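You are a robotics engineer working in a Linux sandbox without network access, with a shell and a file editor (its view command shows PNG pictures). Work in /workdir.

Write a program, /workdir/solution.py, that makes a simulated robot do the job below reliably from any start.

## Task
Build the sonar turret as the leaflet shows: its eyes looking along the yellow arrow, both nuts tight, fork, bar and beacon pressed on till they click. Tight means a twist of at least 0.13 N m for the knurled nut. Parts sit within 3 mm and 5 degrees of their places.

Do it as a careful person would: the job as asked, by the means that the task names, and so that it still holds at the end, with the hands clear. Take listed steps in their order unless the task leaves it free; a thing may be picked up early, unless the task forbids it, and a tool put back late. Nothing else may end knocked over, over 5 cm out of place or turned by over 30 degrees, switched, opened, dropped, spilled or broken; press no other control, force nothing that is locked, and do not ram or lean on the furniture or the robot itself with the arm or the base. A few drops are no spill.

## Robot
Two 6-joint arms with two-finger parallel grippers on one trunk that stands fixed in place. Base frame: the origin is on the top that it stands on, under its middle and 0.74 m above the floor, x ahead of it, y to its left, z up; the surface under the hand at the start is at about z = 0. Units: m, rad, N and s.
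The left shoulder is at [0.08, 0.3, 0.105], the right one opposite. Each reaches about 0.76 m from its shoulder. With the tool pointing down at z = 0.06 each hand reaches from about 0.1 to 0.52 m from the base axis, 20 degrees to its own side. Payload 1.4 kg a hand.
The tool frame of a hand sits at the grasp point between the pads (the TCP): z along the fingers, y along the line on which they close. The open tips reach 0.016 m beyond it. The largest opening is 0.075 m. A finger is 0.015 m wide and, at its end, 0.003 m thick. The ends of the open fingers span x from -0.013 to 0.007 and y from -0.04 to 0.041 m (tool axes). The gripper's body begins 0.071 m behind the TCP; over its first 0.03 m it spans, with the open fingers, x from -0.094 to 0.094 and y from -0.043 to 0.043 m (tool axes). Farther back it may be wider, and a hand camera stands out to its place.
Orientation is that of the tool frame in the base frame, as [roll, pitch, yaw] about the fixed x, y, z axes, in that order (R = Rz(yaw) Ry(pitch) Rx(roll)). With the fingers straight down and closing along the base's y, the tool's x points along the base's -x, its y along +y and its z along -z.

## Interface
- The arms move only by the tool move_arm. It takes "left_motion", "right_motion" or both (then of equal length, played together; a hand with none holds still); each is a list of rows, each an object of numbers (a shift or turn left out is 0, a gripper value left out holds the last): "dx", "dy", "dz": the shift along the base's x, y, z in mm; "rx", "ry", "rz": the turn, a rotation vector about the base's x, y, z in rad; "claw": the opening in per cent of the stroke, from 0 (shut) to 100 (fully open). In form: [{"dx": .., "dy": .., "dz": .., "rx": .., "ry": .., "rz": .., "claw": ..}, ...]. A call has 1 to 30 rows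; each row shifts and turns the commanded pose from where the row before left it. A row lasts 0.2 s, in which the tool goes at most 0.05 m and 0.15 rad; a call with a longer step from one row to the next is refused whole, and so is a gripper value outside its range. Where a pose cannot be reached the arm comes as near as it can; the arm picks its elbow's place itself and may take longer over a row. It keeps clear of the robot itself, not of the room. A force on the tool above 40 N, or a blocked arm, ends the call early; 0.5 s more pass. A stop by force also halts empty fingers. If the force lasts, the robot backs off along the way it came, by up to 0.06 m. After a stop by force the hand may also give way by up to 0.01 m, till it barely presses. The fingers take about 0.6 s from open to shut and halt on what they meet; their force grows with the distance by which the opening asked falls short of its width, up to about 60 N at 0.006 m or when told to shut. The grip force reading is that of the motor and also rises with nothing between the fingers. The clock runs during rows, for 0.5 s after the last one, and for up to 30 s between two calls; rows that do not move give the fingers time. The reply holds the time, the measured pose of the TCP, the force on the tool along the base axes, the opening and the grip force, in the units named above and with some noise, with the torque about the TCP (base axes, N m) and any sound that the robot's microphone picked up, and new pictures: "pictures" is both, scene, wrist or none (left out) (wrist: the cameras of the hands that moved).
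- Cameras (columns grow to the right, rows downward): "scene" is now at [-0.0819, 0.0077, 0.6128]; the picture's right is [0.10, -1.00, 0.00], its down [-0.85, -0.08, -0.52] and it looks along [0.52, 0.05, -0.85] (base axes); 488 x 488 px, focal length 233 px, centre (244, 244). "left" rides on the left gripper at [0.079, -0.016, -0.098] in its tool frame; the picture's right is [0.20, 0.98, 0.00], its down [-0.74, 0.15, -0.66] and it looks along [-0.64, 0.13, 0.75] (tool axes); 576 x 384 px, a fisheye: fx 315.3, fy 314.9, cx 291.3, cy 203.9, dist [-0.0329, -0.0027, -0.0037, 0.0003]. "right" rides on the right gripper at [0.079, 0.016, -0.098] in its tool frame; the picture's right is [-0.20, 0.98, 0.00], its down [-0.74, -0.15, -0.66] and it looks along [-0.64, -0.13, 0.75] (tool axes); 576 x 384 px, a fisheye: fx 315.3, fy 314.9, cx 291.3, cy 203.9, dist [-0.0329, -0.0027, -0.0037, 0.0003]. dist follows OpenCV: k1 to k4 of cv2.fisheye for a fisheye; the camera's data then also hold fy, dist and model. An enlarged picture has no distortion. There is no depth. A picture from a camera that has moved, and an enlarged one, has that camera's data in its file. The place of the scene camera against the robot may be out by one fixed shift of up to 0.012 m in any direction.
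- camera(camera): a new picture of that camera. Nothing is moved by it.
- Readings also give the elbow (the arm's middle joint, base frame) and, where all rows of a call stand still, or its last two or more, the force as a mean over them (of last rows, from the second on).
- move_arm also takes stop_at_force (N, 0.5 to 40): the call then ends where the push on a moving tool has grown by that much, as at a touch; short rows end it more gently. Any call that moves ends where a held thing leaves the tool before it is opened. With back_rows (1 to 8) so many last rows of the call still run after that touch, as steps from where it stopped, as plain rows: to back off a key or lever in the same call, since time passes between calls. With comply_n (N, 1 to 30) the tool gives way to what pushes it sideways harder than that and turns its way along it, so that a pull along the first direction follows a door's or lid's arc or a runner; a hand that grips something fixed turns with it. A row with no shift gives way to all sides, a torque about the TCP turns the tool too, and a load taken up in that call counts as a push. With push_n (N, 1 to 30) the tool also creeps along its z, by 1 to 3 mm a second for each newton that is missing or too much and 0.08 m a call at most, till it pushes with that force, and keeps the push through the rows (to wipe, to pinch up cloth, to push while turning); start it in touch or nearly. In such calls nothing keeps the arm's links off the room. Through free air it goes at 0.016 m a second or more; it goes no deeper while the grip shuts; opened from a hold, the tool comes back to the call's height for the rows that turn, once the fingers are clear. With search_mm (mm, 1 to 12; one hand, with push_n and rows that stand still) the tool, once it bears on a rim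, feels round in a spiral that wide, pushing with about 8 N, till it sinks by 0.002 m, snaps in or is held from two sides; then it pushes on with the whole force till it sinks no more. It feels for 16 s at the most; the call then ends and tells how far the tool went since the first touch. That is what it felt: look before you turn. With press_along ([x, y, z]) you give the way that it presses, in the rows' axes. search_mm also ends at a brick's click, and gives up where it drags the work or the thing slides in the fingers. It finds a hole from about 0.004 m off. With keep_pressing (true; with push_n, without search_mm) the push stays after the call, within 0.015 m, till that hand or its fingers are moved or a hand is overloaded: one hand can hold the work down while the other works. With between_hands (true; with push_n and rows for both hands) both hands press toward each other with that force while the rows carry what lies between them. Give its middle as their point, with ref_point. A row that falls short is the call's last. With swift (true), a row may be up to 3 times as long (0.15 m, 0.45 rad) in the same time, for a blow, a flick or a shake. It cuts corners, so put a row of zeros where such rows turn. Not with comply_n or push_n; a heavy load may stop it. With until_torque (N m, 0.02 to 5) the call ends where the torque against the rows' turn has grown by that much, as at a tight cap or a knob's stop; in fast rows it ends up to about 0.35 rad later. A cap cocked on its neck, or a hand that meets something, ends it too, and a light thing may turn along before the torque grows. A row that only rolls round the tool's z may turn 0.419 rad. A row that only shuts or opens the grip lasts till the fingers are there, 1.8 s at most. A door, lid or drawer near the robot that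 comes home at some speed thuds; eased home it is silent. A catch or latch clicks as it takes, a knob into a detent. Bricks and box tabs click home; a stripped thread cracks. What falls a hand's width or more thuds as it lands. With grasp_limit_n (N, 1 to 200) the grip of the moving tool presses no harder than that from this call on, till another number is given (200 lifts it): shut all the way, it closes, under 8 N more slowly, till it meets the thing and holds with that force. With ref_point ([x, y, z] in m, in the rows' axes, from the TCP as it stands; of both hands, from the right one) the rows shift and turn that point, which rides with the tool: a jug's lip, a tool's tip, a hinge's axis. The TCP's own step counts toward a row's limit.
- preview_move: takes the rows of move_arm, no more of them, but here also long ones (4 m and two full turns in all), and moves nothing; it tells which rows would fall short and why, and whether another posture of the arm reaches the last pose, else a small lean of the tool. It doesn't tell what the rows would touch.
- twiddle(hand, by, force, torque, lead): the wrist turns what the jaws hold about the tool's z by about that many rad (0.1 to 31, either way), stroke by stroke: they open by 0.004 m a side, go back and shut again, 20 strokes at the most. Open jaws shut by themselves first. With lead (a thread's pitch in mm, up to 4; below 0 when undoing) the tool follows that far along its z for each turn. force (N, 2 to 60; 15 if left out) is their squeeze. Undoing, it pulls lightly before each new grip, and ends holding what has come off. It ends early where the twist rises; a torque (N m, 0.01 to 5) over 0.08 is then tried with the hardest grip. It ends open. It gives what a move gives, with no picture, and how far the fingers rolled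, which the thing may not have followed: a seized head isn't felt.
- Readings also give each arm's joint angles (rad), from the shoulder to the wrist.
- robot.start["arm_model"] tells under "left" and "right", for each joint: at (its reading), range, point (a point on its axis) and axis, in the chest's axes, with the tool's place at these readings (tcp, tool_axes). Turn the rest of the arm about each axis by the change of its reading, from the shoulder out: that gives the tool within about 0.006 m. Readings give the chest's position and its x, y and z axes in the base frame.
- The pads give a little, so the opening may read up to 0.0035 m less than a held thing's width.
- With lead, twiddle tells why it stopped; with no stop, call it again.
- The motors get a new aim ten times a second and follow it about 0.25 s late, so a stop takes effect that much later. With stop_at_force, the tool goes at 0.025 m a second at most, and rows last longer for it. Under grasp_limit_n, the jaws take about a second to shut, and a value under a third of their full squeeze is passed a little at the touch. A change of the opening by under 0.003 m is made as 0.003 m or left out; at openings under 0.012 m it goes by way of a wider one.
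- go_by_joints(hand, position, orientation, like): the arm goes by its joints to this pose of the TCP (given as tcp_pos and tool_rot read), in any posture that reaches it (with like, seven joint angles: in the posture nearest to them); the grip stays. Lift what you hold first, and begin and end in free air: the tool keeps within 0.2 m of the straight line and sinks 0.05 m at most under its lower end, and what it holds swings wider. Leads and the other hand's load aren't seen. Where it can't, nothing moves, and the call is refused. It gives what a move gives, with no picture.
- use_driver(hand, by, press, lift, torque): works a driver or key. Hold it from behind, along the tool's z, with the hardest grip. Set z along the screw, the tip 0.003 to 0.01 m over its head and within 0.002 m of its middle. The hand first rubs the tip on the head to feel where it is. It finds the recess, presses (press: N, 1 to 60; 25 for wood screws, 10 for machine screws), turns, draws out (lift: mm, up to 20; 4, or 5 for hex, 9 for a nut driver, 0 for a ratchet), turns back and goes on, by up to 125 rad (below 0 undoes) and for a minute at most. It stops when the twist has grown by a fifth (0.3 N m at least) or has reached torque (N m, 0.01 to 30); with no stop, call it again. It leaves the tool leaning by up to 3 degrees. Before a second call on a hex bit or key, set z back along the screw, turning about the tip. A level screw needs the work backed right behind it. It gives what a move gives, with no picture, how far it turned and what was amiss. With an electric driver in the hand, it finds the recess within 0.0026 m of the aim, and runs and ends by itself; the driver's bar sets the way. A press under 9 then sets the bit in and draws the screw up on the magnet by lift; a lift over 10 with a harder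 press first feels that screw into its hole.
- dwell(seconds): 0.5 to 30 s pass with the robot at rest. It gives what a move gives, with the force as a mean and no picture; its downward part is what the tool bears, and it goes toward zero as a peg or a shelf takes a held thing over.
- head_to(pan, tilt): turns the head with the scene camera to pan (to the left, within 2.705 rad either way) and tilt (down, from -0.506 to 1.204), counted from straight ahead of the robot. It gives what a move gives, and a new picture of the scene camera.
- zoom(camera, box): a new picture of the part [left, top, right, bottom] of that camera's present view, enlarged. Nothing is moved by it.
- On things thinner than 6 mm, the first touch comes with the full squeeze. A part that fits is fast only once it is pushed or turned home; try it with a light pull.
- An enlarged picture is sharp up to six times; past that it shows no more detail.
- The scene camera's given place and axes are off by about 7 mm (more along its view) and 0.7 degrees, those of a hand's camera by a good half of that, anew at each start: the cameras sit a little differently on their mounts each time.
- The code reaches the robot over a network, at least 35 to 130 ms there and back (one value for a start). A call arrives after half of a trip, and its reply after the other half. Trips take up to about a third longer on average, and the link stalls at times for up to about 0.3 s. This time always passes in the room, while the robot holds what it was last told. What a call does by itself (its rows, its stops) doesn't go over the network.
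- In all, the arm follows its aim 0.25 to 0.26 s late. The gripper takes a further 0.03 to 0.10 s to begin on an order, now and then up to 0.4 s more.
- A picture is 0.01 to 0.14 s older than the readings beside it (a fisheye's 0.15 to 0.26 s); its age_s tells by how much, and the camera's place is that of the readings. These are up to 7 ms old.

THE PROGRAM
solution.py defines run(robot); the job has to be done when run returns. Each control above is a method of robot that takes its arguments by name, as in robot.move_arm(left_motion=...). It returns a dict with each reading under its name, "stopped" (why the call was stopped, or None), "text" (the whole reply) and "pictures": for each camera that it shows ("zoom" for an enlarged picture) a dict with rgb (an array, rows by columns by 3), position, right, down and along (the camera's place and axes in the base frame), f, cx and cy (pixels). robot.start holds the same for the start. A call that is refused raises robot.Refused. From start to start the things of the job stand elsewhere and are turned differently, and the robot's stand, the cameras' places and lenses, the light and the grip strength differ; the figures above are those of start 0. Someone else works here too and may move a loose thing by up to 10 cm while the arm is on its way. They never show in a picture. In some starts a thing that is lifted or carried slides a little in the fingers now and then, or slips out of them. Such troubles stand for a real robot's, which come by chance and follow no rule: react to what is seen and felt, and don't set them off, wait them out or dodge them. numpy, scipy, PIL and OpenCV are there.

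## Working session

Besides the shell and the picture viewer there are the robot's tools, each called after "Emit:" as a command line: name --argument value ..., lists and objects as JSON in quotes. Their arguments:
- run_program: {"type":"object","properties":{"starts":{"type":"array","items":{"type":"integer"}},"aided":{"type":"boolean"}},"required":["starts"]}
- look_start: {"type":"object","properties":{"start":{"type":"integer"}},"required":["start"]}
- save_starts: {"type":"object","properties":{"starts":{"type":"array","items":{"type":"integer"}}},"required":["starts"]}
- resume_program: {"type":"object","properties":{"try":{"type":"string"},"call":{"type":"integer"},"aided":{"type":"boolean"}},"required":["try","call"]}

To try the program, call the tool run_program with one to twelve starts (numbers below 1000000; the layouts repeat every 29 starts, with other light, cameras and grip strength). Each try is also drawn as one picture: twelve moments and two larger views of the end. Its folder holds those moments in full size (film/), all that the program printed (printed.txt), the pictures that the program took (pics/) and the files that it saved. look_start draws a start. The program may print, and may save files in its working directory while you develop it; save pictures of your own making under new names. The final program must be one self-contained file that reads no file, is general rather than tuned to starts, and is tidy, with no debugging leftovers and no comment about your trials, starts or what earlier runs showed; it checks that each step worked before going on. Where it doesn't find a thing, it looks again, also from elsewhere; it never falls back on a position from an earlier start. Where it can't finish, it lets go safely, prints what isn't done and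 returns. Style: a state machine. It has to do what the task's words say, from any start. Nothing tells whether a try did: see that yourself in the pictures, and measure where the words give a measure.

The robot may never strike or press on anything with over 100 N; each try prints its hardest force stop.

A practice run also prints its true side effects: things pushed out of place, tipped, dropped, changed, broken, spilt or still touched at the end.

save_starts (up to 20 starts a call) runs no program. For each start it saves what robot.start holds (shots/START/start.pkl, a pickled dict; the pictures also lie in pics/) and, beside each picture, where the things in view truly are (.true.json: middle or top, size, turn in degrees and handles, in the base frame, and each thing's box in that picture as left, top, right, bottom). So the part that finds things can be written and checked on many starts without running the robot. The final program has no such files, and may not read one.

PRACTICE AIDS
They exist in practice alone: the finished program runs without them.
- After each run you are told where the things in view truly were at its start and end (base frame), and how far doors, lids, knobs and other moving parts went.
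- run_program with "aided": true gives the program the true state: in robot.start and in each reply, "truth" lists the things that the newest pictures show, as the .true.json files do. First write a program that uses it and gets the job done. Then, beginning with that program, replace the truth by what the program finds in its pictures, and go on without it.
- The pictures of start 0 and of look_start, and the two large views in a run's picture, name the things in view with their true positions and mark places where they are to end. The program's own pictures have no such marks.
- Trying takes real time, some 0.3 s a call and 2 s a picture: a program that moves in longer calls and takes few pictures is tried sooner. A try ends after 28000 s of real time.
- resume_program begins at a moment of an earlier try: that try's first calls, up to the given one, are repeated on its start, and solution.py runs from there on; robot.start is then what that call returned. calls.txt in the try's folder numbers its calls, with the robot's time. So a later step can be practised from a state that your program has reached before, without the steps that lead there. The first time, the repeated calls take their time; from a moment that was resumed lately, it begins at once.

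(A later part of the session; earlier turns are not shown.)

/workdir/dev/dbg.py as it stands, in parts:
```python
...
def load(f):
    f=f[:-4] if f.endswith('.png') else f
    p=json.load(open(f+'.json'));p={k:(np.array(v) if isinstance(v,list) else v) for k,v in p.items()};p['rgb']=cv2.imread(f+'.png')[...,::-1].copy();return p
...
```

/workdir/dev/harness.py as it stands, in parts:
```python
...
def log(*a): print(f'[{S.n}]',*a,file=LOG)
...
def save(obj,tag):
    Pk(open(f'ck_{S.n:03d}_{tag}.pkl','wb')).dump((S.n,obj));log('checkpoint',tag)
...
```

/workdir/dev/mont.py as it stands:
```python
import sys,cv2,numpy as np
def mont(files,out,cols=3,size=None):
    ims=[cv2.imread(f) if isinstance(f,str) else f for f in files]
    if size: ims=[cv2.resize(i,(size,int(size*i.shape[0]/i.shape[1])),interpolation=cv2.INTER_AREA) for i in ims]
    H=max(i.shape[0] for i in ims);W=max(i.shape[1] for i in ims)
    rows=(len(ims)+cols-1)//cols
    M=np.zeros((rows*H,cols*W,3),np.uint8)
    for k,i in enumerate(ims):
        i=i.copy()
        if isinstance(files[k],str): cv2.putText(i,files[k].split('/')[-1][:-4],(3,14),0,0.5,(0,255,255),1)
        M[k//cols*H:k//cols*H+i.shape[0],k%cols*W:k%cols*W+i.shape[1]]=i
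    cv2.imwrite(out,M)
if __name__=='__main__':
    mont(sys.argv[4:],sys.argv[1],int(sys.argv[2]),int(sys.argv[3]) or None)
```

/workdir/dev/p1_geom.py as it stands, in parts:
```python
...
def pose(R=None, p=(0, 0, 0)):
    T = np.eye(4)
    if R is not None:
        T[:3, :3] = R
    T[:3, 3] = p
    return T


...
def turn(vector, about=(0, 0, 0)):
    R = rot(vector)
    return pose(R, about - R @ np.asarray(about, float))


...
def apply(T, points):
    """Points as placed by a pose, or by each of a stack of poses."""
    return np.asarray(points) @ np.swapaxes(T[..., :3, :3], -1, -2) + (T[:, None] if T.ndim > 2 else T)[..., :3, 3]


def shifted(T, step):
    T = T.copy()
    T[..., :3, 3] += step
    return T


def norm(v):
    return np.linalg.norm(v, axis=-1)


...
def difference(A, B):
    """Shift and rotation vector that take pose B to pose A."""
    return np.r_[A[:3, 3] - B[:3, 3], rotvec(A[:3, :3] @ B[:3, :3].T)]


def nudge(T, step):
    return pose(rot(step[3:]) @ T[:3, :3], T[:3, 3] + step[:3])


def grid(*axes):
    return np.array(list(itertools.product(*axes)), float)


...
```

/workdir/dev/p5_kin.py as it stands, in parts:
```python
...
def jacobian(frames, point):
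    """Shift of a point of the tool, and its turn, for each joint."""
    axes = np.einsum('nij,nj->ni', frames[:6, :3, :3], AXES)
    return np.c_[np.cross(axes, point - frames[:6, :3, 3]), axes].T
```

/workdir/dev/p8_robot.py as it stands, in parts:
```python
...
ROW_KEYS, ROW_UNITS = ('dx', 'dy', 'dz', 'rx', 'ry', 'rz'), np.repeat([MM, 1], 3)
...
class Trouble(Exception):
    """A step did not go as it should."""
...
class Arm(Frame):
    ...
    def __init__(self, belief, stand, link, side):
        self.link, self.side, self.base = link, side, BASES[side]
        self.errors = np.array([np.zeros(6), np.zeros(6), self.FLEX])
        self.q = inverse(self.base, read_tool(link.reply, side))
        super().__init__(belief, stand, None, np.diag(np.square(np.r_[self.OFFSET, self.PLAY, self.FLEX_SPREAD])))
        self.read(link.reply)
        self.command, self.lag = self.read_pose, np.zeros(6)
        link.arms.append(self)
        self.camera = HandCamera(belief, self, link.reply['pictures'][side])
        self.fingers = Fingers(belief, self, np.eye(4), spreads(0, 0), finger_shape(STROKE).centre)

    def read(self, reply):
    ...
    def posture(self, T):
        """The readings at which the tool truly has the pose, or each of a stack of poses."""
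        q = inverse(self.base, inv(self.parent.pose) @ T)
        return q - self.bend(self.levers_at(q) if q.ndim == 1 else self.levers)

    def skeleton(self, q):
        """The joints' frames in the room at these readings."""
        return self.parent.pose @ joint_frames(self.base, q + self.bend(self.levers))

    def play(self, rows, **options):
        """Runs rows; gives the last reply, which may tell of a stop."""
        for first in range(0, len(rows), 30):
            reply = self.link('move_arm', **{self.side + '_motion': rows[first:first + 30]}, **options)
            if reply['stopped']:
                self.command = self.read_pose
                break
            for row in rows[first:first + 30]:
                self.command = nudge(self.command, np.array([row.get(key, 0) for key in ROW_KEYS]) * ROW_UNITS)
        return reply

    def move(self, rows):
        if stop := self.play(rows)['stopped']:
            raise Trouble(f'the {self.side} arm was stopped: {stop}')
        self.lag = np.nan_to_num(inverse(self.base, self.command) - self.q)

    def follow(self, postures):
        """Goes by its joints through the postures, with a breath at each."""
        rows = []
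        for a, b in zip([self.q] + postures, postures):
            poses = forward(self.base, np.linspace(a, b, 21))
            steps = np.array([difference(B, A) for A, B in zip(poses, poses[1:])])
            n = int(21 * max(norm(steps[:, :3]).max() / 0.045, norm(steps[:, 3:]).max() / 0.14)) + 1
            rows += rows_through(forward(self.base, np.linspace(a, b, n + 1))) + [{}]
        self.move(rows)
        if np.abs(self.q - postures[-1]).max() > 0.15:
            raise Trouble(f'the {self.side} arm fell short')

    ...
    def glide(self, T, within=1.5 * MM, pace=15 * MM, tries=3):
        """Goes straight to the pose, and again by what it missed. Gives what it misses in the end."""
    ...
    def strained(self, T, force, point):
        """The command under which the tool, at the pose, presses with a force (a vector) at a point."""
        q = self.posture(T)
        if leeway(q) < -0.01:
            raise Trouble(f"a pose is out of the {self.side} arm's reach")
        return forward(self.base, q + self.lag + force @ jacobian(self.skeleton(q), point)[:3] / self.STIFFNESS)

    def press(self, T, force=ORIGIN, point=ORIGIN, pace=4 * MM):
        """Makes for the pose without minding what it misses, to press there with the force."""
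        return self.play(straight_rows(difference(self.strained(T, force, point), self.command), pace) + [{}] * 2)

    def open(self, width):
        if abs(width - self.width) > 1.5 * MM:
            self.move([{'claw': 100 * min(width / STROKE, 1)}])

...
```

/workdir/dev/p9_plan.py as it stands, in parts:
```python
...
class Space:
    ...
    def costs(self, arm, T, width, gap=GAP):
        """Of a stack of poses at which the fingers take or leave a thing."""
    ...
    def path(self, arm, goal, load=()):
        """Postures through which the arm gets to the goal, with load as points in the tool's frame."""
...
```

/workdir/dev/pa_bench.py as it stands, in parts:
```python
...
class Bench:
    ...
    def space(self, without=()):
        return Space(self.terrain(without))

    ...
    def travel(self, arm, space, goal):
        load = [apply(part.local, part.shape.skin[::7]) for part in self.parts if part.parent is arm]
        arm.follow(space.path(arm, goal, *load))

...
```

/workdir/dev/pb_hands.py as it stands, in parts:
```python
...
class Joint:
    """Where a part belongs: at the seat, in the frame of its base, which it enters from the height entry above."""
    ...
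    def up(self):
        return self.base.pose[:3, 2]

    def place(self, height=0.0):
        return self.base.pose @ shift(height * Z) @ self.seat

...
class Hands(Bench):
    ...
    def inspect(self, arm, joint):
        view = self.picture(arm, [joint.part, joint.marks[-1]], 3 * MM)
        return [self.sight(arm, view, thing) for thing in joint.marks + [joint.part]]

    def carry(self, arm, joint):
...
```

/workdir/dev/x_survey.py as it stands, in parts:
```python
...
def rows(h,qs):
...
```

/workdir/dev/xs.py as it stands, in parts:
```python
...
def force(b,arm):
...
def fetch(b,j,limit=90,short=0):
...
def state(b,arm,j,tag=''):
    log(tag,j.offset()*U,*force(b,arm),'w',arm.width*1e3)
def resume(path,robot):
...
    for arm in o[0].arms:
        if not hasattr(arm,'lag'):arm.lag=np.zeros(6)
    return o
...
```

```bash
cd /workdir/dev; cat pb_hands.py harness.py xs.py dbg.py; cat ../solution.py ../lg.sh ../fm.sh
```

```text
from pa_bench import *


# ---------------------------------------------------------------- taking, setting down and offering parts

class Joint:
    """Where a part belongs: at the seat, in the frame of its base, which it enters from the height entry above."""

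    def __init__(self, part, base, seat, entry, marks):
        self.part, self.base, self.seat, self.entry, self.marks = part, base, shift(seat * MM), entry * MM, marks
        self.grips = GRIPS[part.name]

    @property
    def up(self):
        return self.base.pose[:3, 2]

    def place(self, height=0.0):
        return self.base.pose @ shift(height * Z) @ self.seat

    def offset(self):
        """How far the part is from its seat, in the base's axes."""
        T = inv(self.base.pose) @ self.part.pose
        if self.part.kind.is_round:
            return np.r_[T[:3, 3] - self.seat[:3, 3], swing(Z, T[:3, 2])]
        return min((difference(T, seat) for seat in self.grips.variants(self.seat)), key=lambda e: norm(e[3:]))


class Hands(Bench):
    def take(self, part, arm, grip, tool):
        grips = GRIPS[part.name]
        width, hold, up = grips.table[1][grip], inv(part.pose) @ tool, way_up(tool)
        arm.open(width + 2 * GAP)
        self.travel(arm, self.space(), arm.posture(shifted(tool, up * HOVER)))
        self.look(arm, [part])
        arm.glide(shifted(part.pose @ hold, up * 0.012), 2 * MM, 0.02, 2)
        self.look(arm, [part])
        arm.glide(part.pose @ hold, 1 * MM, 8 * MM)
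        arm.shut(grips.force)
        log('width', arm.width * 1e3, width * 1e3, difference(arm.pose, part.pose @ hold) * U)
        axes = np.kron(np.eye(2), arm.pose[:3, :3])
        part.attach(arm)
        part.loosen(axes @ spreads((0.5, 2, 0.5), (3, 2, 3)) @ axes.T)
        self.belief.measure(arm, part, arm.pose @ inv(hold), axes @ spreads((5, 0.4, 5), (1.5, 10, 1.5)) @ axes.T)
        arm.glide(shifted(arm.pose, HOVER * Z), 3 * MM, 0.012, 1)
        self.look(arm, [part])

    def let_go(self, part, arm, base):
        arm.press(arm.pose)
        part.attach(base)
        arm.open(arm.width + 8 * MM)
        part.loosen(spreads(1.5, 2))
        arm.glide(shifted(arm.pose, HOVER * way_up(arm.pose)), 3 * MM, 0.01, 1)

    def set_down(self, part, arm, tool, resting):
        self.travel(arm, self.space(), arm.posture(shifted(tool, HOVER * Z)))
        arm.glide(shifted(tool, 8 * MM * Z), 2 * MM, 0.015, 1)
        arm.press(shifted(tool, -4 * MM * Z))
        log('down', difference(arm.pose, tool) * U)
        self.let_go(part, arm, self.room)
        part.put(self.room, resting, spreads((5, 5, 1), (3, 3, 10)))
        self.look(arm, [part])

    def centre(self, arm, joint, height):
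        """Brings the held part over its seat, sinking toward the height."""
        for _ in range(5):
            e = joint.offset()
            if norm(e[:2]) < 0.4 * MM and norm(e[3:]) < 0.8 * DEG and e[2] < height + 1.5 * MM:
                break
            step = arm.way_to(joint.place(max(min(e[2], height), joint.entry + MM)) @ inv(joint.part.local))
            arm.move(straight_rows(step, 6 * MM) + [{}])
            log('  centre', joint.offset() * U)

    def sink(self, arm, joint, height, force):
        """Aims the held part at a height over its seat, to press with the force. Gives the height reached."""
        arm.press(joint.place(height) @ inv(joint.part.local), -force * joint.up, joint.part.pose[:3, 3])
        log('  sink', height * 1e3, force, joint.offset() * U)
        return joint.offset()[2]

    def feel(self, joint, height, spread):
        """Takes in that the part touches its base at this height."""
        axes = np.kron(np.eye(2), joint.base.pose[:3, :3])
        self.belief.measure(joint.base, joint.part, shifted(joint.part.pose, (height - joint.offset()[2]) * joint.up),
                            axes @ spreads((100, 100, spread), 100) @ axes.T)

    def inspect(self, arm, joint):
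        view = self.picture(arm, [joint.part, joint.marks[-1]], 3 * MM)
        return [self.sight(arm, view, thing) for thing in joint.marks + [joint.part]]

    def carry(self, arm, joint):
        space = self.space()
        seats = joint.grips.variants(joint.seat)
        tools = joint.base.pose @ shifted(seats, joint.entry / 2 * Z) @ inv(joint.part.local)
        costs = space.costs(arm, tools, arm.width, GAP / 2)
        joint.seat = seats[costs.argmin()]
        log('goal cost', costs.min())
        self.travel(arm, space, arm.posture(joint.place(joint.entry + 0.018) @ inv(joint.part.local)))
        self.look(arm, joint.marks)
"""development wrapper: counts calls, draws fits, checkpoints"""
import sys,os,pickle,time,glob
from pa_bench import *
import pa_bench
from dbg import draw
np.set_printoptions(precision=2,suppress=True,linewidth=170)
U=np.r_[[1000]*3,[180/np.pi]*3]
LOG=open('log.txt','a',buffering=1)
def log(*a): print(f'[{S.n}]',*a,file=LOG)
class S: n=0;k=0;truth={}
class Proxy:
    def __init__(s,robot): s.r=robot;s.start=robot.start;s.Refused=robot.Refused
    def __getattr__(s,name):
        if name.startswith('_'): raise AttributeError
        def f(**kw):
            r=getattr(s.r,name)(**kw);S.n+=1
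            if name!='zoom':S.r=r
            o={k:v for k,v in kw.items() if 'motion' not in k and k not in('box','camera','press_along','grasp_limit_n')}
            extra=[l for l in r['text'].split('\n') if l.split(':')[0] not in s.start and 'mean force' not in l and 'joints allow' not in l and 'stopped in row' not in l and l.strip() and name not in('zoom','head_to')]
            if r['stopped'] or extra or (o and name!='head_to'): log(name,o,r['stopped'],extra)
            return r
        return f
_match=Bench.match
def match(self,arm,view,thing,extra=0.0,starts=None):
    d=np.sqrt(np.diag(self.belief.doubt(arm.camera,thing)))*U
    r=_match(self,arm,view,thing,extra,starts)
    e=difference(r.pose@shift(thing.pivot),thing.pose@shift(thing.pivot))*U
    log(f'  see {thing.name} {r.share:.2f} e',e,'doubt',d)
    im=draw(view,[(thing.shape,r.pose)],self.bodies([thing])+([] if thing is arm.fingers else [(arm.fingers.shape,arm.pose)]),gain=1.3)
    cv2.putText(im,f'{r.share:.2f}',(500,26),0,.9,(0,255,255),2)
    os.makedirs('fits',exist_ok=True);S.k+=1;cv2.imwrite(f'fits/{S.n:03d}_{S.k%10}{thing.name}.jpg',im,[1,85])
    return r
Bench.match=match
class Pk(pickle.Pickler):
    def persistent_id(s,o):
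        if isinstance(o,Proxy):return('robot',)
        for nm,D in(('K',KINDS),('S',SHAPES),('G',GRIPS)):
            if isinstance(o,(Kind,Shape,Grips)):
                for k,v in D.items():
                    if v is o:return(nm,k)
        if isinstance(o,np.ndarray) and o.size>1e6:
            import zlib;return('A',zlib.compress(o.tobytes(),1),o.shape,o.dtype.str)
def save(obj,tag):
    Pk(open(f'ck_{S.n:03d}_{tag}.pkl','wb')).dump((S.n,obj));log('checkpoint',tag)
def restore(path,proxy):
    class Up(pickle.Unpickler):
        def persistent_load(s,p):
            if p[0]=='robot':return proxy
            if p[0]=='A':
                import zlib;return np.frombuffer(zlib.decompress(p[1]),p[3]).reshape(p[2]).copy()
            return{'K':KINDS,'S':SHAPES,'G':GRIPS}[p[0]][p[1]]
    S.n,obj=Up(open(sorted(glob.glob(path))[-1],'rb')).load();return obj
from harness import *
import pb_hands
from pb_hands import *
pb_hands.log=log;pb_hands.U=U
def force(b,arm):
    r=S.r;return np.array(r.get(arm.side+'_mean force',r[arm.side+'_contact_force'])),np.array(r[arm.side+'_ft_torque'])
def back(path,robot):
    b=restore(path,Proxy(robot));b.__class__=Hands;S.r=robot.start
    if not hasattr(b.ground,'usable'):
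        a=Terrain();a.block(apply(b.board,grid(*WORK_AREA,(0,))),1);b.ground.usable=a.heights>0
    for arm in b.arms:
        if not hasattr(arm,'command'):arm.command=arm.read_pose
    return b
def fetch(b,j,limit=90,short=0):
    part=j.part;g=j.grips
    for k in range(4):
        t=time.time();space=b.space([part]);arm=b.left
        c,tools=g.rate(space,arm,j.place(short),GAP/2);c=np.where(tools[...,:3,2]@j.up<-np.cos(limit*DEG),c,np.inf)
        plan=Plan(g,space,{arm:c,b.right:c+np.inf},part.pose);cost,arm,grip,tool=plan.best()
        log('plan',part.name,round(cost,2),arm.side,grip,'direct',c[grip],'t',round(time.time()-t,1),'tool z',tool[:3,2])
        b.take(part,arm,grip,tool)
        cost,tool,resting=plan.set_down(arm,part.local,arm.width)
        if c[grip]<cost: return arm
        log('set down',cost,resting[:3,3]*1e3,resting[:3,2]);b.set_down(part,arm,tool,resting)
def state(b,arm,j,tag=''):
    log(tag,j.offset()*U,*force(b,arm),'w',arm.width*1e3)
def resume(path,robot):
    o=restore(path,robot and Proxy(robot));S.r=getattr(robot,'start',None)
    for arm in o[0].arms:
        if not hasattr(arm,'lag'):arm.lag=np.zeros(6)
    return o
def seatit(b,part,base,xyz):
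    R=np.kron(np.eye(2),base.pose[:3,:3]);part.put(base,base.pose@shift(np.array(xyz)*MM),R@spreads((.5,.5,.2),(.2,.2,1))@R.T)
def offer(b,arm,j,depth=.003,tries=4,ok=.0007):
    b.centre(arm,j,j.entry+.007);b.inspect(arm,j)
    for k in range(tries):
        b.centre(arm,j,j.entry+.003);h=b.sink(arm,j,j.entry-depth,2);b.inspect(arm,j);state(b,arm,j,'touch')
        if norm(j.offset()[:2])<ok or j.offset()[2]<j.entry-.0025:break
        b.sink(arm,j,j.entry+.008,0)
import json,glob,pickle
from p4_vision import *
from mont import mont
np.set_printoptions(precision=4,suppress=True,linewidth=170)
def load(f):
    f=f[:-4] if f.endswith('.png') else f
    p=json.load(open(f+'.json'));p={k:(np.array(v) if isinstance(v,list) else v) for k,v in p.items()};p['rgb']=cv2.imread(f+'.png')[...,::-1].copy();return p
def draw(view,bodies,others=(),k=1,gain=1.0,base=None):
    im=cv2.resize(np.ascontiguousarray(view.rgb[...,::-1] if base is None else base),None,fx=k,fy=k,interpolation=cv2.INTER_CUBIC)
    if gain!=1: im=(255*(im/255.)**(1/gain)).astype(np.uint8)
    back=inv(view.T)
    for i,(s,T) in enumerate(bodies):
        c=Contour(view,s,back@T,[(a,back@P) for j,(a,P) in enumerate(list(bodies)+list(others)) if j!=i],count=300)
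        for p,w in zip(c.pixels,c.weights):
            cv2.circle(im,tuple(np.round(((p+.5)*k-.5)*16).astype(int)),14,(255,0,255) if w>.5 else (255,255,0),-1,cv2.LINE_AA,4)
    return im
import os;os.environ['OMP_NUM_THREADS']='1';os.environ['OPENBLAS_NUM_THREADS']='1'
import sys;sys.path.insert(0,'/workdir/dev')
from xs import *
def run(robot):
    b,j=resume('/workdir/runs/035_start0/ck_*forktouch.pkl',robot);arm=b.left
    foot,servo,plate,n1,n2,fork,sensor,bar,beacon=b.parts
    for f in(5,8,12,16,20,25,30):
        b.sink(arm,j,0,f);state(b,arm,j,f'f{f}')
        if 'click' in S.r['text']:log({k:v for k,v in S.r.items() if k not in robot.start});break
    b.sink(arm,j,0,2);b.inspect(arm,j);state(b,arm,j,'eased')
    b.sink(arm,j,0,-4);b.inspect(arm,j);state(b,arm,j,'pulled');b.sink(arm,j,0,0)
    b.let_go(fork,arm,servo);b.inspect(arm,j);state(b,arm,j,'free');save((b,j),'fork')
    j=Joint(sensor,fork,at(0,0,13.8),28,[servo,fork])
    if (j.place()[:3,1]@foot.pose[:3,1])<0:j.seat=j.seat@turn(np.pi*Z)
    arm=fetch(b,j,short=.018);b.carry(arm,j);save((b,j),'sensorover')
#!/bin/bash
# lg.sh [run] : compact log
d=$(ls -d /workdir/runs/${1:-*}* | tail -1); sed -e 's/ doubt.*//' -e 's/np.int64//g' -e 's/  */ /g' -e 's/\(\.[0-9][0-9]\)[0-9]*/\1/g' -e 's/\[ /[/g' $d/log.txt | cut -c1-${W:-170}
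#!/bin/bash
# fm.sh run cols size pattern...
r=$1;c=$2;s=$3;shift 3
f=();for p in "$@"; do f+=($(ls /workdir/runs/$r/fits/$p)); done
python /workdir/dev/mont.py /workdir/pics/m.png $c $s "${f[@]}"
```

```bash
cd /workdir; W=220 ./lg.sh 036 | head -50; echo; W=200 ./lg.sh 035 | tail -40; cat runs/036_start0/calls.txt | tail -40 | cut -c1-260
```

```text
[427] sink 0.0 5 [-1.95 1.46 3.77 0.58 0.4 0.6 ]
[427] f5 [-1.95 1.46 3.77 0.58 0.4 0.6 ] [-0.69 -0.67 6.97] [0.02 0.01 0.04] w 57.1
[428] sink 0.0 8 [-0.84 0.27 0.34 0.08 0.06 0.18]
[428] f8 [-0.84 0.27 0.34 0.08 0.06 0.18] [0.2 -0.85 7.5 ] [-0.07 -0.03 0.05] w 57.1
[429] move_arm {} stopped in row 11 (left hand): the arm was blocked; the commanded pose is now the measured one ['stops so far: 1']
[429] sink 0.0 12 [-2.54 7.11 11.05 2.75 1.11 -0.1 ]
[429] f12 [-2.54 7.11 11.05 2.75 1.11 -0.1 ] [2.85 -0.51 9.38] [-0.02 -0.13 0.01] w 57.1
[430] move_arm {} stopped in row 30 (left hand): the arm was blocked; the commanded pose is now the measured one ['stops so far: 2']
[430] sink 0.0 16 [-2.81 4.24 5.78 0.86 0.36 0.63]
[430] f16 [-2.81 4.24 5.78 0.86 0.36 0.63] [1.4 0.4 -1.4] [-0.02 -0.13 0.01] w 57.1
[431] move_arm {} stopped in row 30 (left hand): the arm was blocked; the commanded pose is now the measured one ['stops so far: 3']
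[431] sink 0.0 20 [-3.35 -0.87 12.91 1.49 0.7 1.09]
[431] f20 [-3.35 -0.87 12.91 1.49 0.7 1.09] [0.6 0.6 -1.3] [-0.04 -0.11 0. ] w 57.1
[432] move_arm {} None ['stops so far: 3']
[433] move_arm {} None ["left hand out of reach, approached as far as the arm can: row 4 (row 4: the arm would meet the robot's body; short by 0.00 m and 0.01 rad)", 'stops so far: 3']
[433] sink 0.0 25 [9.8 -33.78 -9.22 -6.31 -2.53 0.47]
[433] f25 [9.8 -33.78 -9.22 -6.31 -2.53 0.47] [-3.8 2.1 17.1] [-0.08 -0.14 0.06] w 57.1
[434] move_arm {} None ['stops so far: 3']
[434] sink 0.0 30 [9.12 -34.13 -9.88 -5.96 -1.23 -1.03]
[434] f30 [9.12 -34.13 -9.88 -5.96 -1.23 -1.03] [-2.22 0.59 16.76] [-0.2 -0.05 -0.01] w 57.1
[435] move_arm {} None ['stops so far: 3']
[436] move_arm {} None ['stops so far: 3']
[436] sink 0.0 2 [-9.21 49.84 36.79 10.47 1.69 -0.61]
[437] see foot 0.00 e [0. 0. 0. 0. 0. 0.]
[437] see servo 0.83 e [0.81 1.14 0.62 0.32 -0.04 0.09]
[437] see fork 0.15 e [0.16 -0.14 0.19 -0.01 -0.06 -0.05]
[437] eased [-7.91 49.83 36.26 10.52 1.43 -0.75] [-1.1 -0.06 0.15] [0. 0.04 0.01] w 57.1
[438] move_arm {} None ['stops so far: 3']
[438] sink 0.0 -4 [-14.48 78.33 91.76 21.37 4.49 -1.15]
[439] see foot 0.00 e [0. 0. 0. 0. 0. 0.]
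[439] see servo 0.00 e [0. 0. 0. 0. 0. 0.]
[439] see fork 0.20 e [-0.12 -0.03 -0.14 0.13 -0.04 0.07]
[439] pulled [-14.48 78.33 91.76 21.37 4.49 -1.15] [-1.53 1.07 -0.93] [0.02 0.01 -0.01] w 57.1
[440] move_arm {} None ['stops so far: 3']
[440] sink 0.0 0 [-11.31 59.28 54.27 14.07 2.4 -0.46]
[441] move_arm {} None ['stops so far: 3']
[442] move_arm {} None ['heard: thud', 'stops so far: 3']
[443] move_arm {} None ['stops so far: 3']
[444] see foot 0.00 e [0. 0. 0. 0. 0. 0.]
[444] see servo 0.00 e [0. 0. 0. 0. 0. 0.]
[444] see fork 0.21 e [1.02 3.61 -3.77 -0.06 1.6 -0.07]
[444] free [-22.65 116.49 107.01 27.6 4.96 -0.9 ] [-0.4 0.5 -0.8] [-0.01 -0.03 -0.01] w 65.3
[444] checkpoint fork
[444] plan sensor 7.47 right ((6), (36)) direct inf t 2.5 tool z [0.04 0.07 -1. ]
[445] move_arm {} None ['stops so far: 3']
[446] move_arm {} None ['right hand out of reach, approached as far as the arm can: row 12 (row 12: the arm would meet the other arm; short by 0.01 m and 0.03 rad)', 'stops so far: 3']

[405] see fork 0.86 e [0.24 1.01 0.76 0.36 0.33 -0.07]
[405] plan fork 1.3 left ((4), (39)) direct 0.53 t 0.1 tool z [-0.01 -0.44 -0.9 ]
[408] see fork 0.86 e [-1.12 0.29 0.59 -0.53 0.18 0.31]
[410] see fork 0.86 e [0.02 -0.07 -0.04 -0.14 0.02 0.05]
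[412] width 57.1 57.8 [-0.32 -0.71 0.41 -0.06 -0.12 0.07]
[414] see fork 0.86 e [0. -0.77 0.05 0.16 0.15 -0.3 ]
[414] goal cost 0.52
[416] see foot 0.86 e [1.18 -0.31 0.21 0.22 0.32 -0.69]
[416] see servo 0.85 e [0.04 -0.3 0.34 0.36 0.12 -0.34]
[416] checkpoint forkover
[417] centre [0.49 -0.64 14.75 0.11 -0.1 0.07]
[418] centre [0.24 -0.11 12.59 0.12 -0.09 0.07]
[419] see foot 0.83 e [0.23 -0.12 0.09 -0.02 -0.15 -0.04]
[419] see servo 0.88 e [-0.12 0.04 -0.02 -0.43 -0.49 -0.07]
[419] see fork 0.85 e [-0.07 0.03 -0.03 -0.23 -0.16 -0.01]
[420] centre [0.23 -0.82 9.81 -0.14 -0.01 0.2 ]
[421] centre [0.49 0.03 8.69 -0.31 0.21 -0.36]
[422] centre [-1.16 0.39 9.65 0.07 0.28 0.24]
[423] centre [0.5 0.4 10.04 0.28 -0.05 -0.39]
[424] centre [-1.11 0.04 9.5 0.07 0.06 0.23]
[425] sink 3.90 2 [0.43 -1.74 2.31 -0.52 -0.18 -0.14]
[426] see foot 0.77 e [-0.49 -0.19 -0.31 -0.09 0.06 -0.04]
[426] see servo 0.86 e [-0.15 0.18 -0.05 -0.13 0.03 -0.06]
[426] see fork 0.89 e [0.04 -0.02 0. -0.08 -0.04 -0.08]
[426] touch [0.07 -1.45 2.67 -0.49 -0.04 -0.09] [1.5 -1.64 1.73] [-0.04 -0.05 0.02] w 57.1
[426] checkpoint forktouch
[427] sink 0.0 5 [1.21 -0.71 0.39 -0.22 -0.14 -0.09]
[427] f5 [1.21 -0.71 0.39 -0.22 -0.14 -0.09] [-1.3 1.9 6.34] [0.04 0.09 -0.06] w 57.1
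[428] sink 0.0 8 [1.54 -1.67 -3.24 -0.74 -0.33 -0.25]
[428] f8 [1.54 -1.67 -3.24 -0.74 -0.33 -0.25] [-0.13 -0.45 7.73] [-0.06 0.01 -0.01] w 57.1
[429] sink 0.0 2 [0.47 0.19 0.99 -0.15 -0.08 -0. ]
[430] see foot 0.81 e [-0.13 -0.61 -0.35 -0.01 -0.03 -0.06]
[430] see servo 0.81 e [0.28 -0.26 0.1 -0.08 -0.04 -0.01]
[430] see fork 0.89 e [0.06 -0.01 0. -0.04 -0.01 -0.08]
[430] eased [-0.07 0.1 1.17 -0.16 -0.04 0.07] [-2.31 2.59 5.1 ] [0.14 0.07 -0.02] w 57.1
[434] see foot 0.84 e [0.52 0.15 0.27 0.15 -0.08 0.05]
[434] see servo 0.71 e [-0.1 0.21 0.01 0.18 0.14 0.12]
[434] see fork 0.86 e [-1.12 0.46 -0.57 -0.18 -0.24 0.26]
[434] free [0.04 -0.33 1.37 0.19 0.05 0.32] [0. 1. 0.3] [-0.01 0. 0.01] w 65.3
[434] checkpoint fork
407 676.6 s move_arm
408 676.7 s zoom
409 677.9 s move_arm
410 678.0 s zoom
411 679.2 s move_arm
412 680.6 s move_arm
413 681.9 s move_arm
414 682.0 s zoom
415 688.5 s move_arm
416 688.5 s zoom
417 690.3 s move_arm
418 691.2 s move_arm
419 691.3 s zoom
420 692.5 s move_arm
421 693.4 s move_arm
422 694.4 s move_arm
423 695.3 s move_arm
424 696.3 s move_arm
425 698.5 s move_arm
426 698.5 s zoom
427 701.1 s move_arm
428 703.5 s move_arm
429 706.7 s move_arm
430 713.8 s move_arm
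431 720.9 s move_arm
432 727.4 s move_arm
433 728.8 s move_arm
434 730.3 s move_arm
435 736.9 s move_arm
436 742.1 s move_arm
437 742.1 s zoom
438 746.3 s move_arm
439 746.3 s zoom
440 749.8 s move_arm
441 754.5 s move_arm
442 755.5 s move_arm
443 757.0 s move_arm
444 757.1 s zoom
445 761.0 s move_arm
446 764.2 s move_arm
```

View /workdir/start0/pics/000_scene.png

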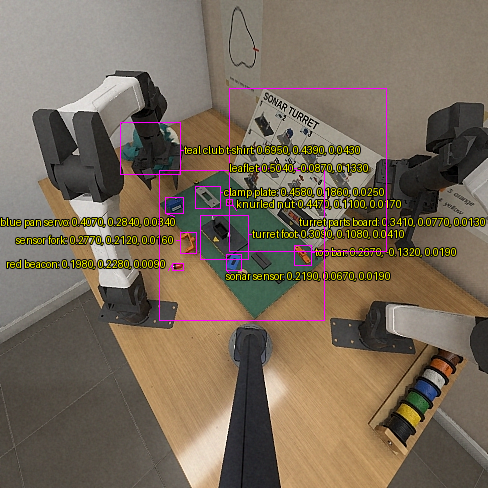

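```bash
cd /workdir; for d in runs/011* runs/013* runs/014* runs/015*; do echo $d $(stat -c '%w' $d | cut -c12-19) $(stat -c '%y' $d/calls.txt | cut -c12-19) $(tail -1 $d/calls.txt); done; cat tab.py; python - <<'E'
import json,glob,numpy as np
for s in range(29):
    t=json.load(open(glob.glob(f'shots/{s}/pics/*scene.true.json')[0]))
    if s==0: print(str(t)[:700])
E
```

```text
runs/011_start0 07:52:34 00:00:00 97 68.3 s zoom
runs/011_start10 07:52:34 00:00:00 97 69.4 s zoom
runs/011_start44 07:52:34 00:00:00 97 68.0 s zoom
runs/013_start31 08:06:08 00:00:00 21 16.4 s zoom
runs/013_start32 08:06:08 00:00:00 21 17.2 s zoom
runs/013_start33 08:06:19 00:00:00 23 15.1 s zoom
runs/013_start34 08:06:19 00:00:00 22 16.5 s zoom
runs/013_start35 08:06:09 00:00:00 22 15.5 s zoom
runs/013_start36 08:06:17 00:00:00 23 16.0 s zoom
runs/013_start38 08:06:29 00:00:00 22 16.3 s zoom
runs/013_start44 08:06:30 00:00:00 22 14.7 s zoom
runs/013_start48 08:06:29 00:00:00 21 16.2 s zoom
runs/013_start49 08:06:09 00:00:00 22 17.4 s zoom
runs/013_start50 08:06:19 00:00:00 23 16.2 s zoom
runs/013_start54 08:06:30 00:00:00 22 16.9 s zoom
runs/014_start0 08:24:19 00:00:00 4 6.3 s zoom
runs/015_start0 08:24:42 00:00:00 24 33.0 s zoom
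import json,glob,pickle
import numpy as np
for s in range(29):
    th={}
    for c in ['scene','left','right']:
        for t in json.load(open(f'shots/{s}/pics/000_{c}.true.json'))['things']:
            key=(t['name'],tuple(t['centre']))
            th[key]=t
    d=pickle.load(open(f'shots/{s}/start.pkl','rb'))
    print('---',s,d['head pan, tilt'],d['left_tcp_pos'],d['right_tcp_pos'],d['pictures']['scene']['position'],d['pictures']['scene']['f'],d['pictures']['left']['f'])
    for k in sorted(th):
        t=th[k]
        print('   %-20s'%t['name'],t['centre'],t.get('yaw'),t.get('tilt'),t.get('foot_top_z'),[x for x in t if x not in('name','centre','yaw','tilt','foot_top_z','size','box')] if 'shirt' not in t['name'] else '')
{'time_s': 0.0, 'things': [{'name': 'turret foot', 'centre': [0.309, 0.108, 0.041], 'size': [0.14, 0.084, 0.059], 'yaw': -135.0, 'tilt': 0, 'foot_top_z': [0.011, 0.07], 'box': [200, 215, 248, 259]}, {'name': 'blue pan servo', 'centre': [0.407, 0.284, 0.034], 'size': [0.054, 0.02, 0.046], 'yaw': -52.0, 'tilt': 0, 'foot_top_z': [0.011, 0.057], 'box': [165, 197, 183, 213]}, {'name': 'clamp plate', 'centre': [0.458, 0.186, 0.025], 'size': [0.102, 0.036, 0.004], 'yaw': -135.0, 'tilt': 0, 'foot_top_z': [0.023, 0.027], 'box': [195, 186, 220, 208]}, {'name': 'sonar sensor', 'centre': [0.219, 0.067, 0.019], 'size': [0.046, 0.016, 0.027], 'yaw': 166.0, 'tilt': 87, 'foot_top_z': [0.011, 0.028], 'box': 
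```

```bash
cd /workdir; python - <<'E'
import json,glob,numpy as np
for s in range(29):
    th={}
    for c in ['scene','left','right']:
        for t in json.load(open(f'shots/{s}/pics/000_{c}.true.json'))['things']: th.setdefault(t['name'],t)
    f=th['turret foot'];b=th['turret parts board']
    c=np.array(f['centre'][:2]);dl=c-(0.06,0.3);dr=c-(0.06,-0.3)
    a=np.radians(b['yaw']);R=np.array([[np.cos(a),np.sin(a)],[-np.sin(a),np.cos(a)]]);l=R@(c-b['centre'][:2])
    az=np.degrees(np.arctan2(dl[1],dl[0]))
    print(s,'rl %.3f az %.0f rr %.3f'%(np.hypot(*dl),az,np.hypot(*dr)),'yaw-az %4.0f'%((f['yaw']-az+180)%360-180),'tilt',f['tilt'],f['foot_top_z'],'board xy',np.round(l,3))
E
```

```text
0 rl 0.314 az -38 rr 0.478 yaw-az  -97 tilt 0 [0.011, 0.07] board xy [ 0.001 -0.045]
1 rl 0.314 az -38 rr 0.478 yaw-az  -97 tilt 0 [0.011, 0.07] board xy [ 0.001 -0.045]
2 rl 0.262 az -61 rr 0.391 yaw-az   63 tilt 5 [0.0, 0.071] board xy [-0.09  -0.171]
3 rl 0.217 az -16 rr 0.579 yaw-az  -70 tilt 0 [0.011, 0.07] board xy [ 0.001 -0.044]
4 rl 0.223 az -32 rr 0.517 yaw-az  -18 tilt 6 [0.0, 0.074] board xy [-0.017 -0.143]
5 rl 0.209 az -38 rr 0.499 yaw-az  -24 tilt 5 [-0.001, 0.073] board xy [ 0.016 -0.148]
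6 rl 0.207 az -53 rr 0.453 yaw-az  102 tilt 10 [-0.001, 0.072] board xy [ 0.069 -0.151]
7 rl 0.267 az -3 rr 0.645 yaw-az   13 tilt 0 [0.011, 0.07] board xy [-0.042  0.04 ]
8 rl 0.280 az -22 rr 0.558 yaw-az  170 tilt 0 [0.011, 0.07] board xy [-0.029 -0.067]
9 rl 0.253 az -26 rr 0.538 yaw-az   16 tilt 3 [0.005, 0.073] board xy [-0.035 -0.112]
10 rl 0.314 az -38 rr 0.478 yaw-az  -97 tilt 0 [0.011, 0.07] board xy [ 0.001 -0.045]
11 rl 0.277 az -39 rr 0.475 yaw-az  164 tilt 0 [0.011, 0.07] board xy [ 0.014 -0.081]
12 rl 0.288 az -32 rr 0.511 yaw-az  168 tilt 2 [0.007, 0.071] board xy [-0.016 -0.09 ]
13 rl 0.271 az -6 rr 0.634 yaw-az   55 tilt 10 [-0.001, 0.072] board xy [-0.148 -0.153]
14 rl 0.202 az -32 rr 0.521 yaw-az  103 tilt 6 [-0.001, 0.072] board xy [-0.008 -0.16 ]
15 rl 0.314 az -38 rr 0.478 yaw-az  -97 tilt 0 [0.011, 0.07] board xy [ 0.001 -0.045]
16 rl 0.297 az -34 rr 0.499 yaw-az -133 tilt 0 [0.011, 0.07] board xy [ 0.007 -0.075]
17 rl 0.328 az -46 rr 0.427 yaw-az  -78 tilt 0 [0.011, 0.07] board xy [ 0.036 -0.04 ]
18 rl 0.188 az -42 rr 0.495 yaw-az -139 tilt 3 [0.005, 0.071] board xy [ 0.077 -0.127]
19 rl 0.236 az -11 rr 0.603 yaw-az  -83 tilt 0 [0.011, 0.07] board xy [ 0.    -0.045]
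20 rl 0.314 az -38 rr 0.478 yaw-az  -97 tilt 0 [0.011, 0.07] board xy [ 0.001 -0.045]
21 rl 0.222 az 10 rr 0.675 yaw-az -167 tilt 5 [-0.001, 0.072] board xy [-0.098 -0.169]
22 rl 0.314 az -38 rr 0.478 yaw-az  -97 tilt 0 [0.011, 0.07] board xy [ 0.001 -0.045]
23 rl 0.187 az -6 rr 0.608 yaw-az  119 tilt 5 [0.0, 0.071] board xy [-0.062 -0.181]
24 rl 0.314 az -38 rr 0.478 yaw-az  -97 tilt 0 [0.011, 0.07] board xy [ 0.001 -0.045]
25 rl 0.341 az -31 rr 0.514 yaw-az -106 tilt 0 [0.011, 0.07] board xy [ 0.    -0.044]
26 rl 0.307 az -37 rr 0.485 yaw-az  -97 tilt 0 [0.011, 0.07] board xy [ 0.001 -0.045]
27 rl 0.314 az -38 rr 0.478 yaw-az  -97 tilt 0 [0.011, 0.07] board xy [ 0.001 -0.045]
28 rl 0.260 az -29 rr 0.526 yaw-az  -99 tilt 5 [0.005, 0.073] board xy [-0.048 -0.124]
```

```bash
cd /workdir; python - <<'E'
import re
s=open('dev/p8_robot.py').read()
s=s.replace("self.command, self.lag = self.read_pose, np.zeros(6)","self.command = self.read_pose")
a=s.index("    def play(self, rows");b=s.index("    def follow(")
s=s[:a]+'''    def play(self, rows, **options):
        """Runs rows; gives the last reply."""
        for first in range(0, len(rows), 30):
            reply = self.link('move_arm', **{self.side + '_motion': rows[first:first + 30]}, **options)
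            if reply['stopped']:
                self.command = self.read_pose
                raise Trouble(f"the {self.side} arm was stopped: {reply['stopped']}")
            for row in rows[first:first + 30]:
                self.command = nudge(self.command, np.array([row.get(key, 0) for key in ROW_KEYS]) * ROW_UNITS)
        return reply

    def move(self, rows):
        """Runs rows in free air. Where they end is what later presses are reckoned from."""
        self.play(rows)
        self.command = self.read_pose

'''+s[b:]
s=s.replace("q + self.lag + force","q + force")
open('dev/p8_robot.py','w').write(s)
E
cat > solution.py <<'E'
import os;os.environ['OMP_NUM_THREADS']='1';os.environ['OPENBLAS_NUM_THREADS']='1'
import sys;sys.path.insert(0,'/workdir/dev')
from xs import *
def run(robot):
    b,j=resume('/workdir/runs/035_start0/ck_*_fork.pkl',robot);arm=b.left;arm.command=arm.read_pose
    foot,servo,plate,n1,n2,fork,sensor,bar,beacon=b.parts
    pushit(b,arm,j,at(0,0,13.8),.012,(0,180),(3,6,9,12,16,20,25,30))
    save((b,j),'forkpushed')
    j=Joint(sensor,fork,at(0,0,13.8),28,[servo,fork])
    if (j.place()[:3,1]@foot.pose[:3,1])<0:j.seat=j.seat@turn(np.pi*Z)
    arm=fetch(b,j,short=.018);b.carry(arm,j);save((b,j),'sensorover')
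E
cat >> dev/xs.py <<'E'
def pushit(b,arm,j,spot,width,yaws,forces,flat=False):
    part=j.part;space=b.space()
    tools=[]
    for yaw,pitch in grid(yaws,range(-25,26,5))*DEG:
        tip=at(1.1 if flat or not pitch else 7 if pitch>0 else -4.7,0,16)*MM
        R=rot((yaw+np.pi/2)*Z)@DOWN@rot(-pitch*Y);tools.append(pose(R,spot*MM-R@tip))
    tools=np.array(tools);T=part.pose@tools;point=apply(part.pose,spot*MM)
    c=space.costs(arm,shifted(T,3*MM*j.up),width,0)
    lev=np.array([norm((j.up@jacobian(arm.skeleton(arm.posture(t)),point)[:3])[3:]) if np.isfinite(k) else 1 for t,k in zip(T,c)])
    i=(c+40*lev).argmin();tool=tools[i];log('push',i,c[i],lev[i],T[i][:3,2])
    b.travel(arm,space,arm.posture(shifted(T[i],HOVER*Z)));arm.open(width);b.inspect(arm,j)
    arm.glide(shifted(part.pose@tool,4*MM*j.up),1*MM,.01,3)
    for f in forces:
        r=arm.press(part.pose@tool,-f*j.up,point);log('F',f,difference(arm.pose,part.pose@tool)*U,*force(b,arm),norm(arm.command[:3,3]-arm.read_pose[:3,3])*1e3)
        if 'click' in r['text']:log({k:v for k,v in r.items() if k not in b.link.robot.start});break
    arm.press(shifted(part.pose@tool,3*MM*j.up),pace=.01);arm.glide(shifted(arm.pose,.025*Z),3*MM,.015,1);b.inspect(arm,j);state(b,arm,j,'pushed')
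E
sed -i 's/Plan(g,space,{arm:c,b.right:c+np.inf},part.pose)/Plan(g,space,{arm:c},part.pose)/' dev/xs.py
```

```text
(no output)
```

Emit:
resume_program --try "035_start0" --call 434

```text
start 0: the program ran to its end; ended at 784 s after 47 calls; force stops 0; side effects: st sonar is still touched; picture: runs/037_start0/film.png
truly, at the start (base frame, m): turret foot middle [0.309, 0.108, 0.041], turned -135.0 degrees; blue pan servo middle [0.407, 0.284, 0.034], turned -52.0 degrees; clamp plate middle [0.458, 0.186, 0.025], turned -135.0 degrees; sonar sensor middle [0.219, 0.067, 0.019], turned 166.0 degrees; knurled nut middle [0.53, 0.24, 0.017], turned 31.0 degrees; knurled nut middle [0.447, 0.11, 0.017], turned 5.0 degrees; sensor fork middle [0.277, 0.212, 0.016], turned -152.0 degrees; top bar middle [0.267, -0.132, 0.019], turned -144.0 degrees; red beacon middle [0.198, 0.228, 0.009], turned -177.0 degrees; turret parts board middle [0.341, 0.077, 0.013], turned -135.0 degrees; leaflet middle [0.504, -0.087, 0.133], turned -135.0 degrees; teal club t-shirt middle [0.695, 0.439, 0.043], its own corners (two of the hem, then the upper outer ends) [[0.779, 0.532, 0.009], [0.692, 0.413, 0.002], [0.69, 0.582, 0.003], [0.797, 0.453, 0.001]], the middle of its top edge [0.583, 0.367, 0.011], 13% lying open
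truly, at the end (base frame, m): turret foot middle [0.31, 0.11, 0.041], turned -136.0 degrees; blue pan servo middle [0.317, 0.117, 0.049], turned -136.0 degrees; clamp plate middle [0.318, 0.117, 0.057], turned -136.0 degrees; sonar sensor middle [0.308, 0.114, 0.141], turned -135.0 degrees; knurled nut middle [0.346, 0.145, 0.065], turned 10.0 degrees; knurled nut middle [0.447, 0.11, 0.017], turned 5.0 degrees; sensor fork middle [0.331, 0.078, 0.031], turned 65.0 degrees; top bar middle [0.267, -0.131, 0.019], turned -144.0 degrees; red beacon middle [0.198, 0.228, 0.009], turned -177.0 degrees; turret parts board middle [0.341, 0.077, 0.013], turned -135.0 degrees; leaflet middle [0.504, -0.087, 0.133], turned -135.0 degrees
```

```bash
cd /workdir; W=200 ./lg.sh
```

```text
[434] push 18 0.10 0.00 [0.12 -0.14 -0.98]
[437] see foot 0.84 e [-0.49 0. 0.59 -0.06 -0.15 -0.28]
[437] see servo 0.76 e [-0.38 0.77 0.59 -0.28 -0.09 -0.28]
[437] see fork 0.21 e [-1.54 2.67 -0.63 0.1 0.66 -0.82]
[439] F 3 [-2.49 1.16 -5.63 0.62 0.75 -0.15] [1.6 -0.76 0.88] [0.03 0.01 -0.02] 0.62
[440] F 6 [-4.23 3. -11.78 1.33 1.67 -0.08] [-0.21 0.11 -0.64] [-0.03 0. -0.01] 0.96
[441] F 9 [-5.11 4.18 -14.39 1.55 2.2 -0.19] [-1.23 0.55 0.8 ] [0.03 -0.01 0.01] 2.33
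[442] F 12 [-5.51 3.68 -14.86 1.61 2.39 -0.32] [0.85 -0.74 5.94] [0.01 -0.01 0.01] 7.76
[443] F 16 [-5.6 3.48 -15.45 1.7 2.46 -0.32] [0.92 -1.05 8.84] [0.08 0.02 -0.01] 15.27
[444] F 20 [-5.9 3.38 -15.85 1.7 2.46 -0.32] [0.8 -0.63 12.13] [0.04 -0.02 -0.01] 22.83
[445] F 25 [-6.1 3.68 -16.33 1.68 2.59 -0.34] [-1.02 0.2 16.05] [0.09 -0.07 0.01] 32.18
[446] F 30 [-6.3 3.68 -16.75 1.91 2.48 -0.42] [0.15 -0.55 21.24] [0.09 -0.03 -0.01] 41.64
[449] see foot 0.88 e [0.02 0.72 -0.14 0.11 -0.08 0.01]
[449] see servo 0.64 e [0.2 0.09 0.41 0.09 0.03 -0.21]
[449] see fork 0.16 e [-2.52 3.14 -1.2 0.02 0.7 -0.64]
[449] pushed [0.07 -0.07 1.3 0.09 0.09 0.49] [-0.8 0.8 -1.2] [0.02 0.02 0.02] w 12.20
[449] checkpoint forkpushed
[449] plan sensor 8.99 left ((7), (10)) direct inf t 1.5 tool z [-0.03 -0.18 -0.98]
[452] see sensor 0.85 e [-0.41 -2.34 2.17 -4.6 2.24 -1.24]
[454] see sensor 0.84 e [0.62 -0.45 0.36 -0.55 0.32 0.13]
[458] width 45.5 46.0 [3.15 -2.81 1.07 -0.77 -0.88 0.29]
[460] see sensor 0.86 e [-0.37 -1.83 -0.57 0.38 -0.26 1.03]
[460] set down 6.62 [336. 375.6 0.31] [-0. -0.39 0.92]
[464] down [0.01 -0.17 0.36 -0.23 0. 0.2 ]
[468] see sensor 0.92 e [-0.14 5.18 0.65 -0.2 0.55 0.46]
[468] plan sensor 0.77 left ((3), (46)) direct 0.02 t 0.1 tool z [-0.01 0.61 -0.79]
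[471] see sensor 0.89 e [1.56 -0.69 -0.89 0.5 -0.38 -0.13]
[474] see sensor 0.85 e [0.13 -0.65 -0. 0.23 0.01 0.02]
[477] width 45.5 46.0 [-1.16 0.19 -0.93 0.31 0.14 -0.1 ]
[479] see sensor 0.81 e [0.02 0.55 0.11 0.51 0.07 0.02]
[479] goal cost inf
[481] see servo 0.76 e [-0.08 -0.09 0. -0.03 0.03 0.09]
[481] see fork 0.22 e [-4.3 2.28 0.76 0.65 -0.6 -0.21]
[481] checkpoint sensorover
```

```bash
cd /workdir; ./fm.sh 037_start0 3 420 '437*fork*' '449*fork*' '481*fork*'; ./fm.sh 035_start0 1 420 '434*fork*' ; cp pics/m.png pics/m0.png;  ./fm.sh 037_start0 3 420 '437*fork*' '449*fork*' '481*fork*'; python dev/mont.py pics/m.png 4 400 runs/035_start0/fits/434*fork* runs/037_start0/fits/{437,449,481}*fork*; sed -n 432,440p runs/037_start0/calls.txt; ls runs/037_start0 runs/037_start0/film
```

```text
432 710.7 s move_arm
433 712.2 s move_arm
434 712.3 s zoom
435 715.5 s move_arm
436 718.1 s move_arm
437 718.1 s zoom
438 720.0 s move_arm
439 721.5 s move_arm
440 722.9 s move_arm
runs/037_start0:
calls.txt
ck_449_forkpushed.pkl
ck_481_sensorover.pkl
film
film.png
fits
log.txt
pics
printed.txt
solution.py

runs/037_start0/film:
00_698s.png
01_698s.png
02_735s.png
03_735s.png
04_735s.png
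05_735s.png
06_774s.png
07_774s.png
08_774s.png
09_774s.png
10_784s.png
11_784s.png
```

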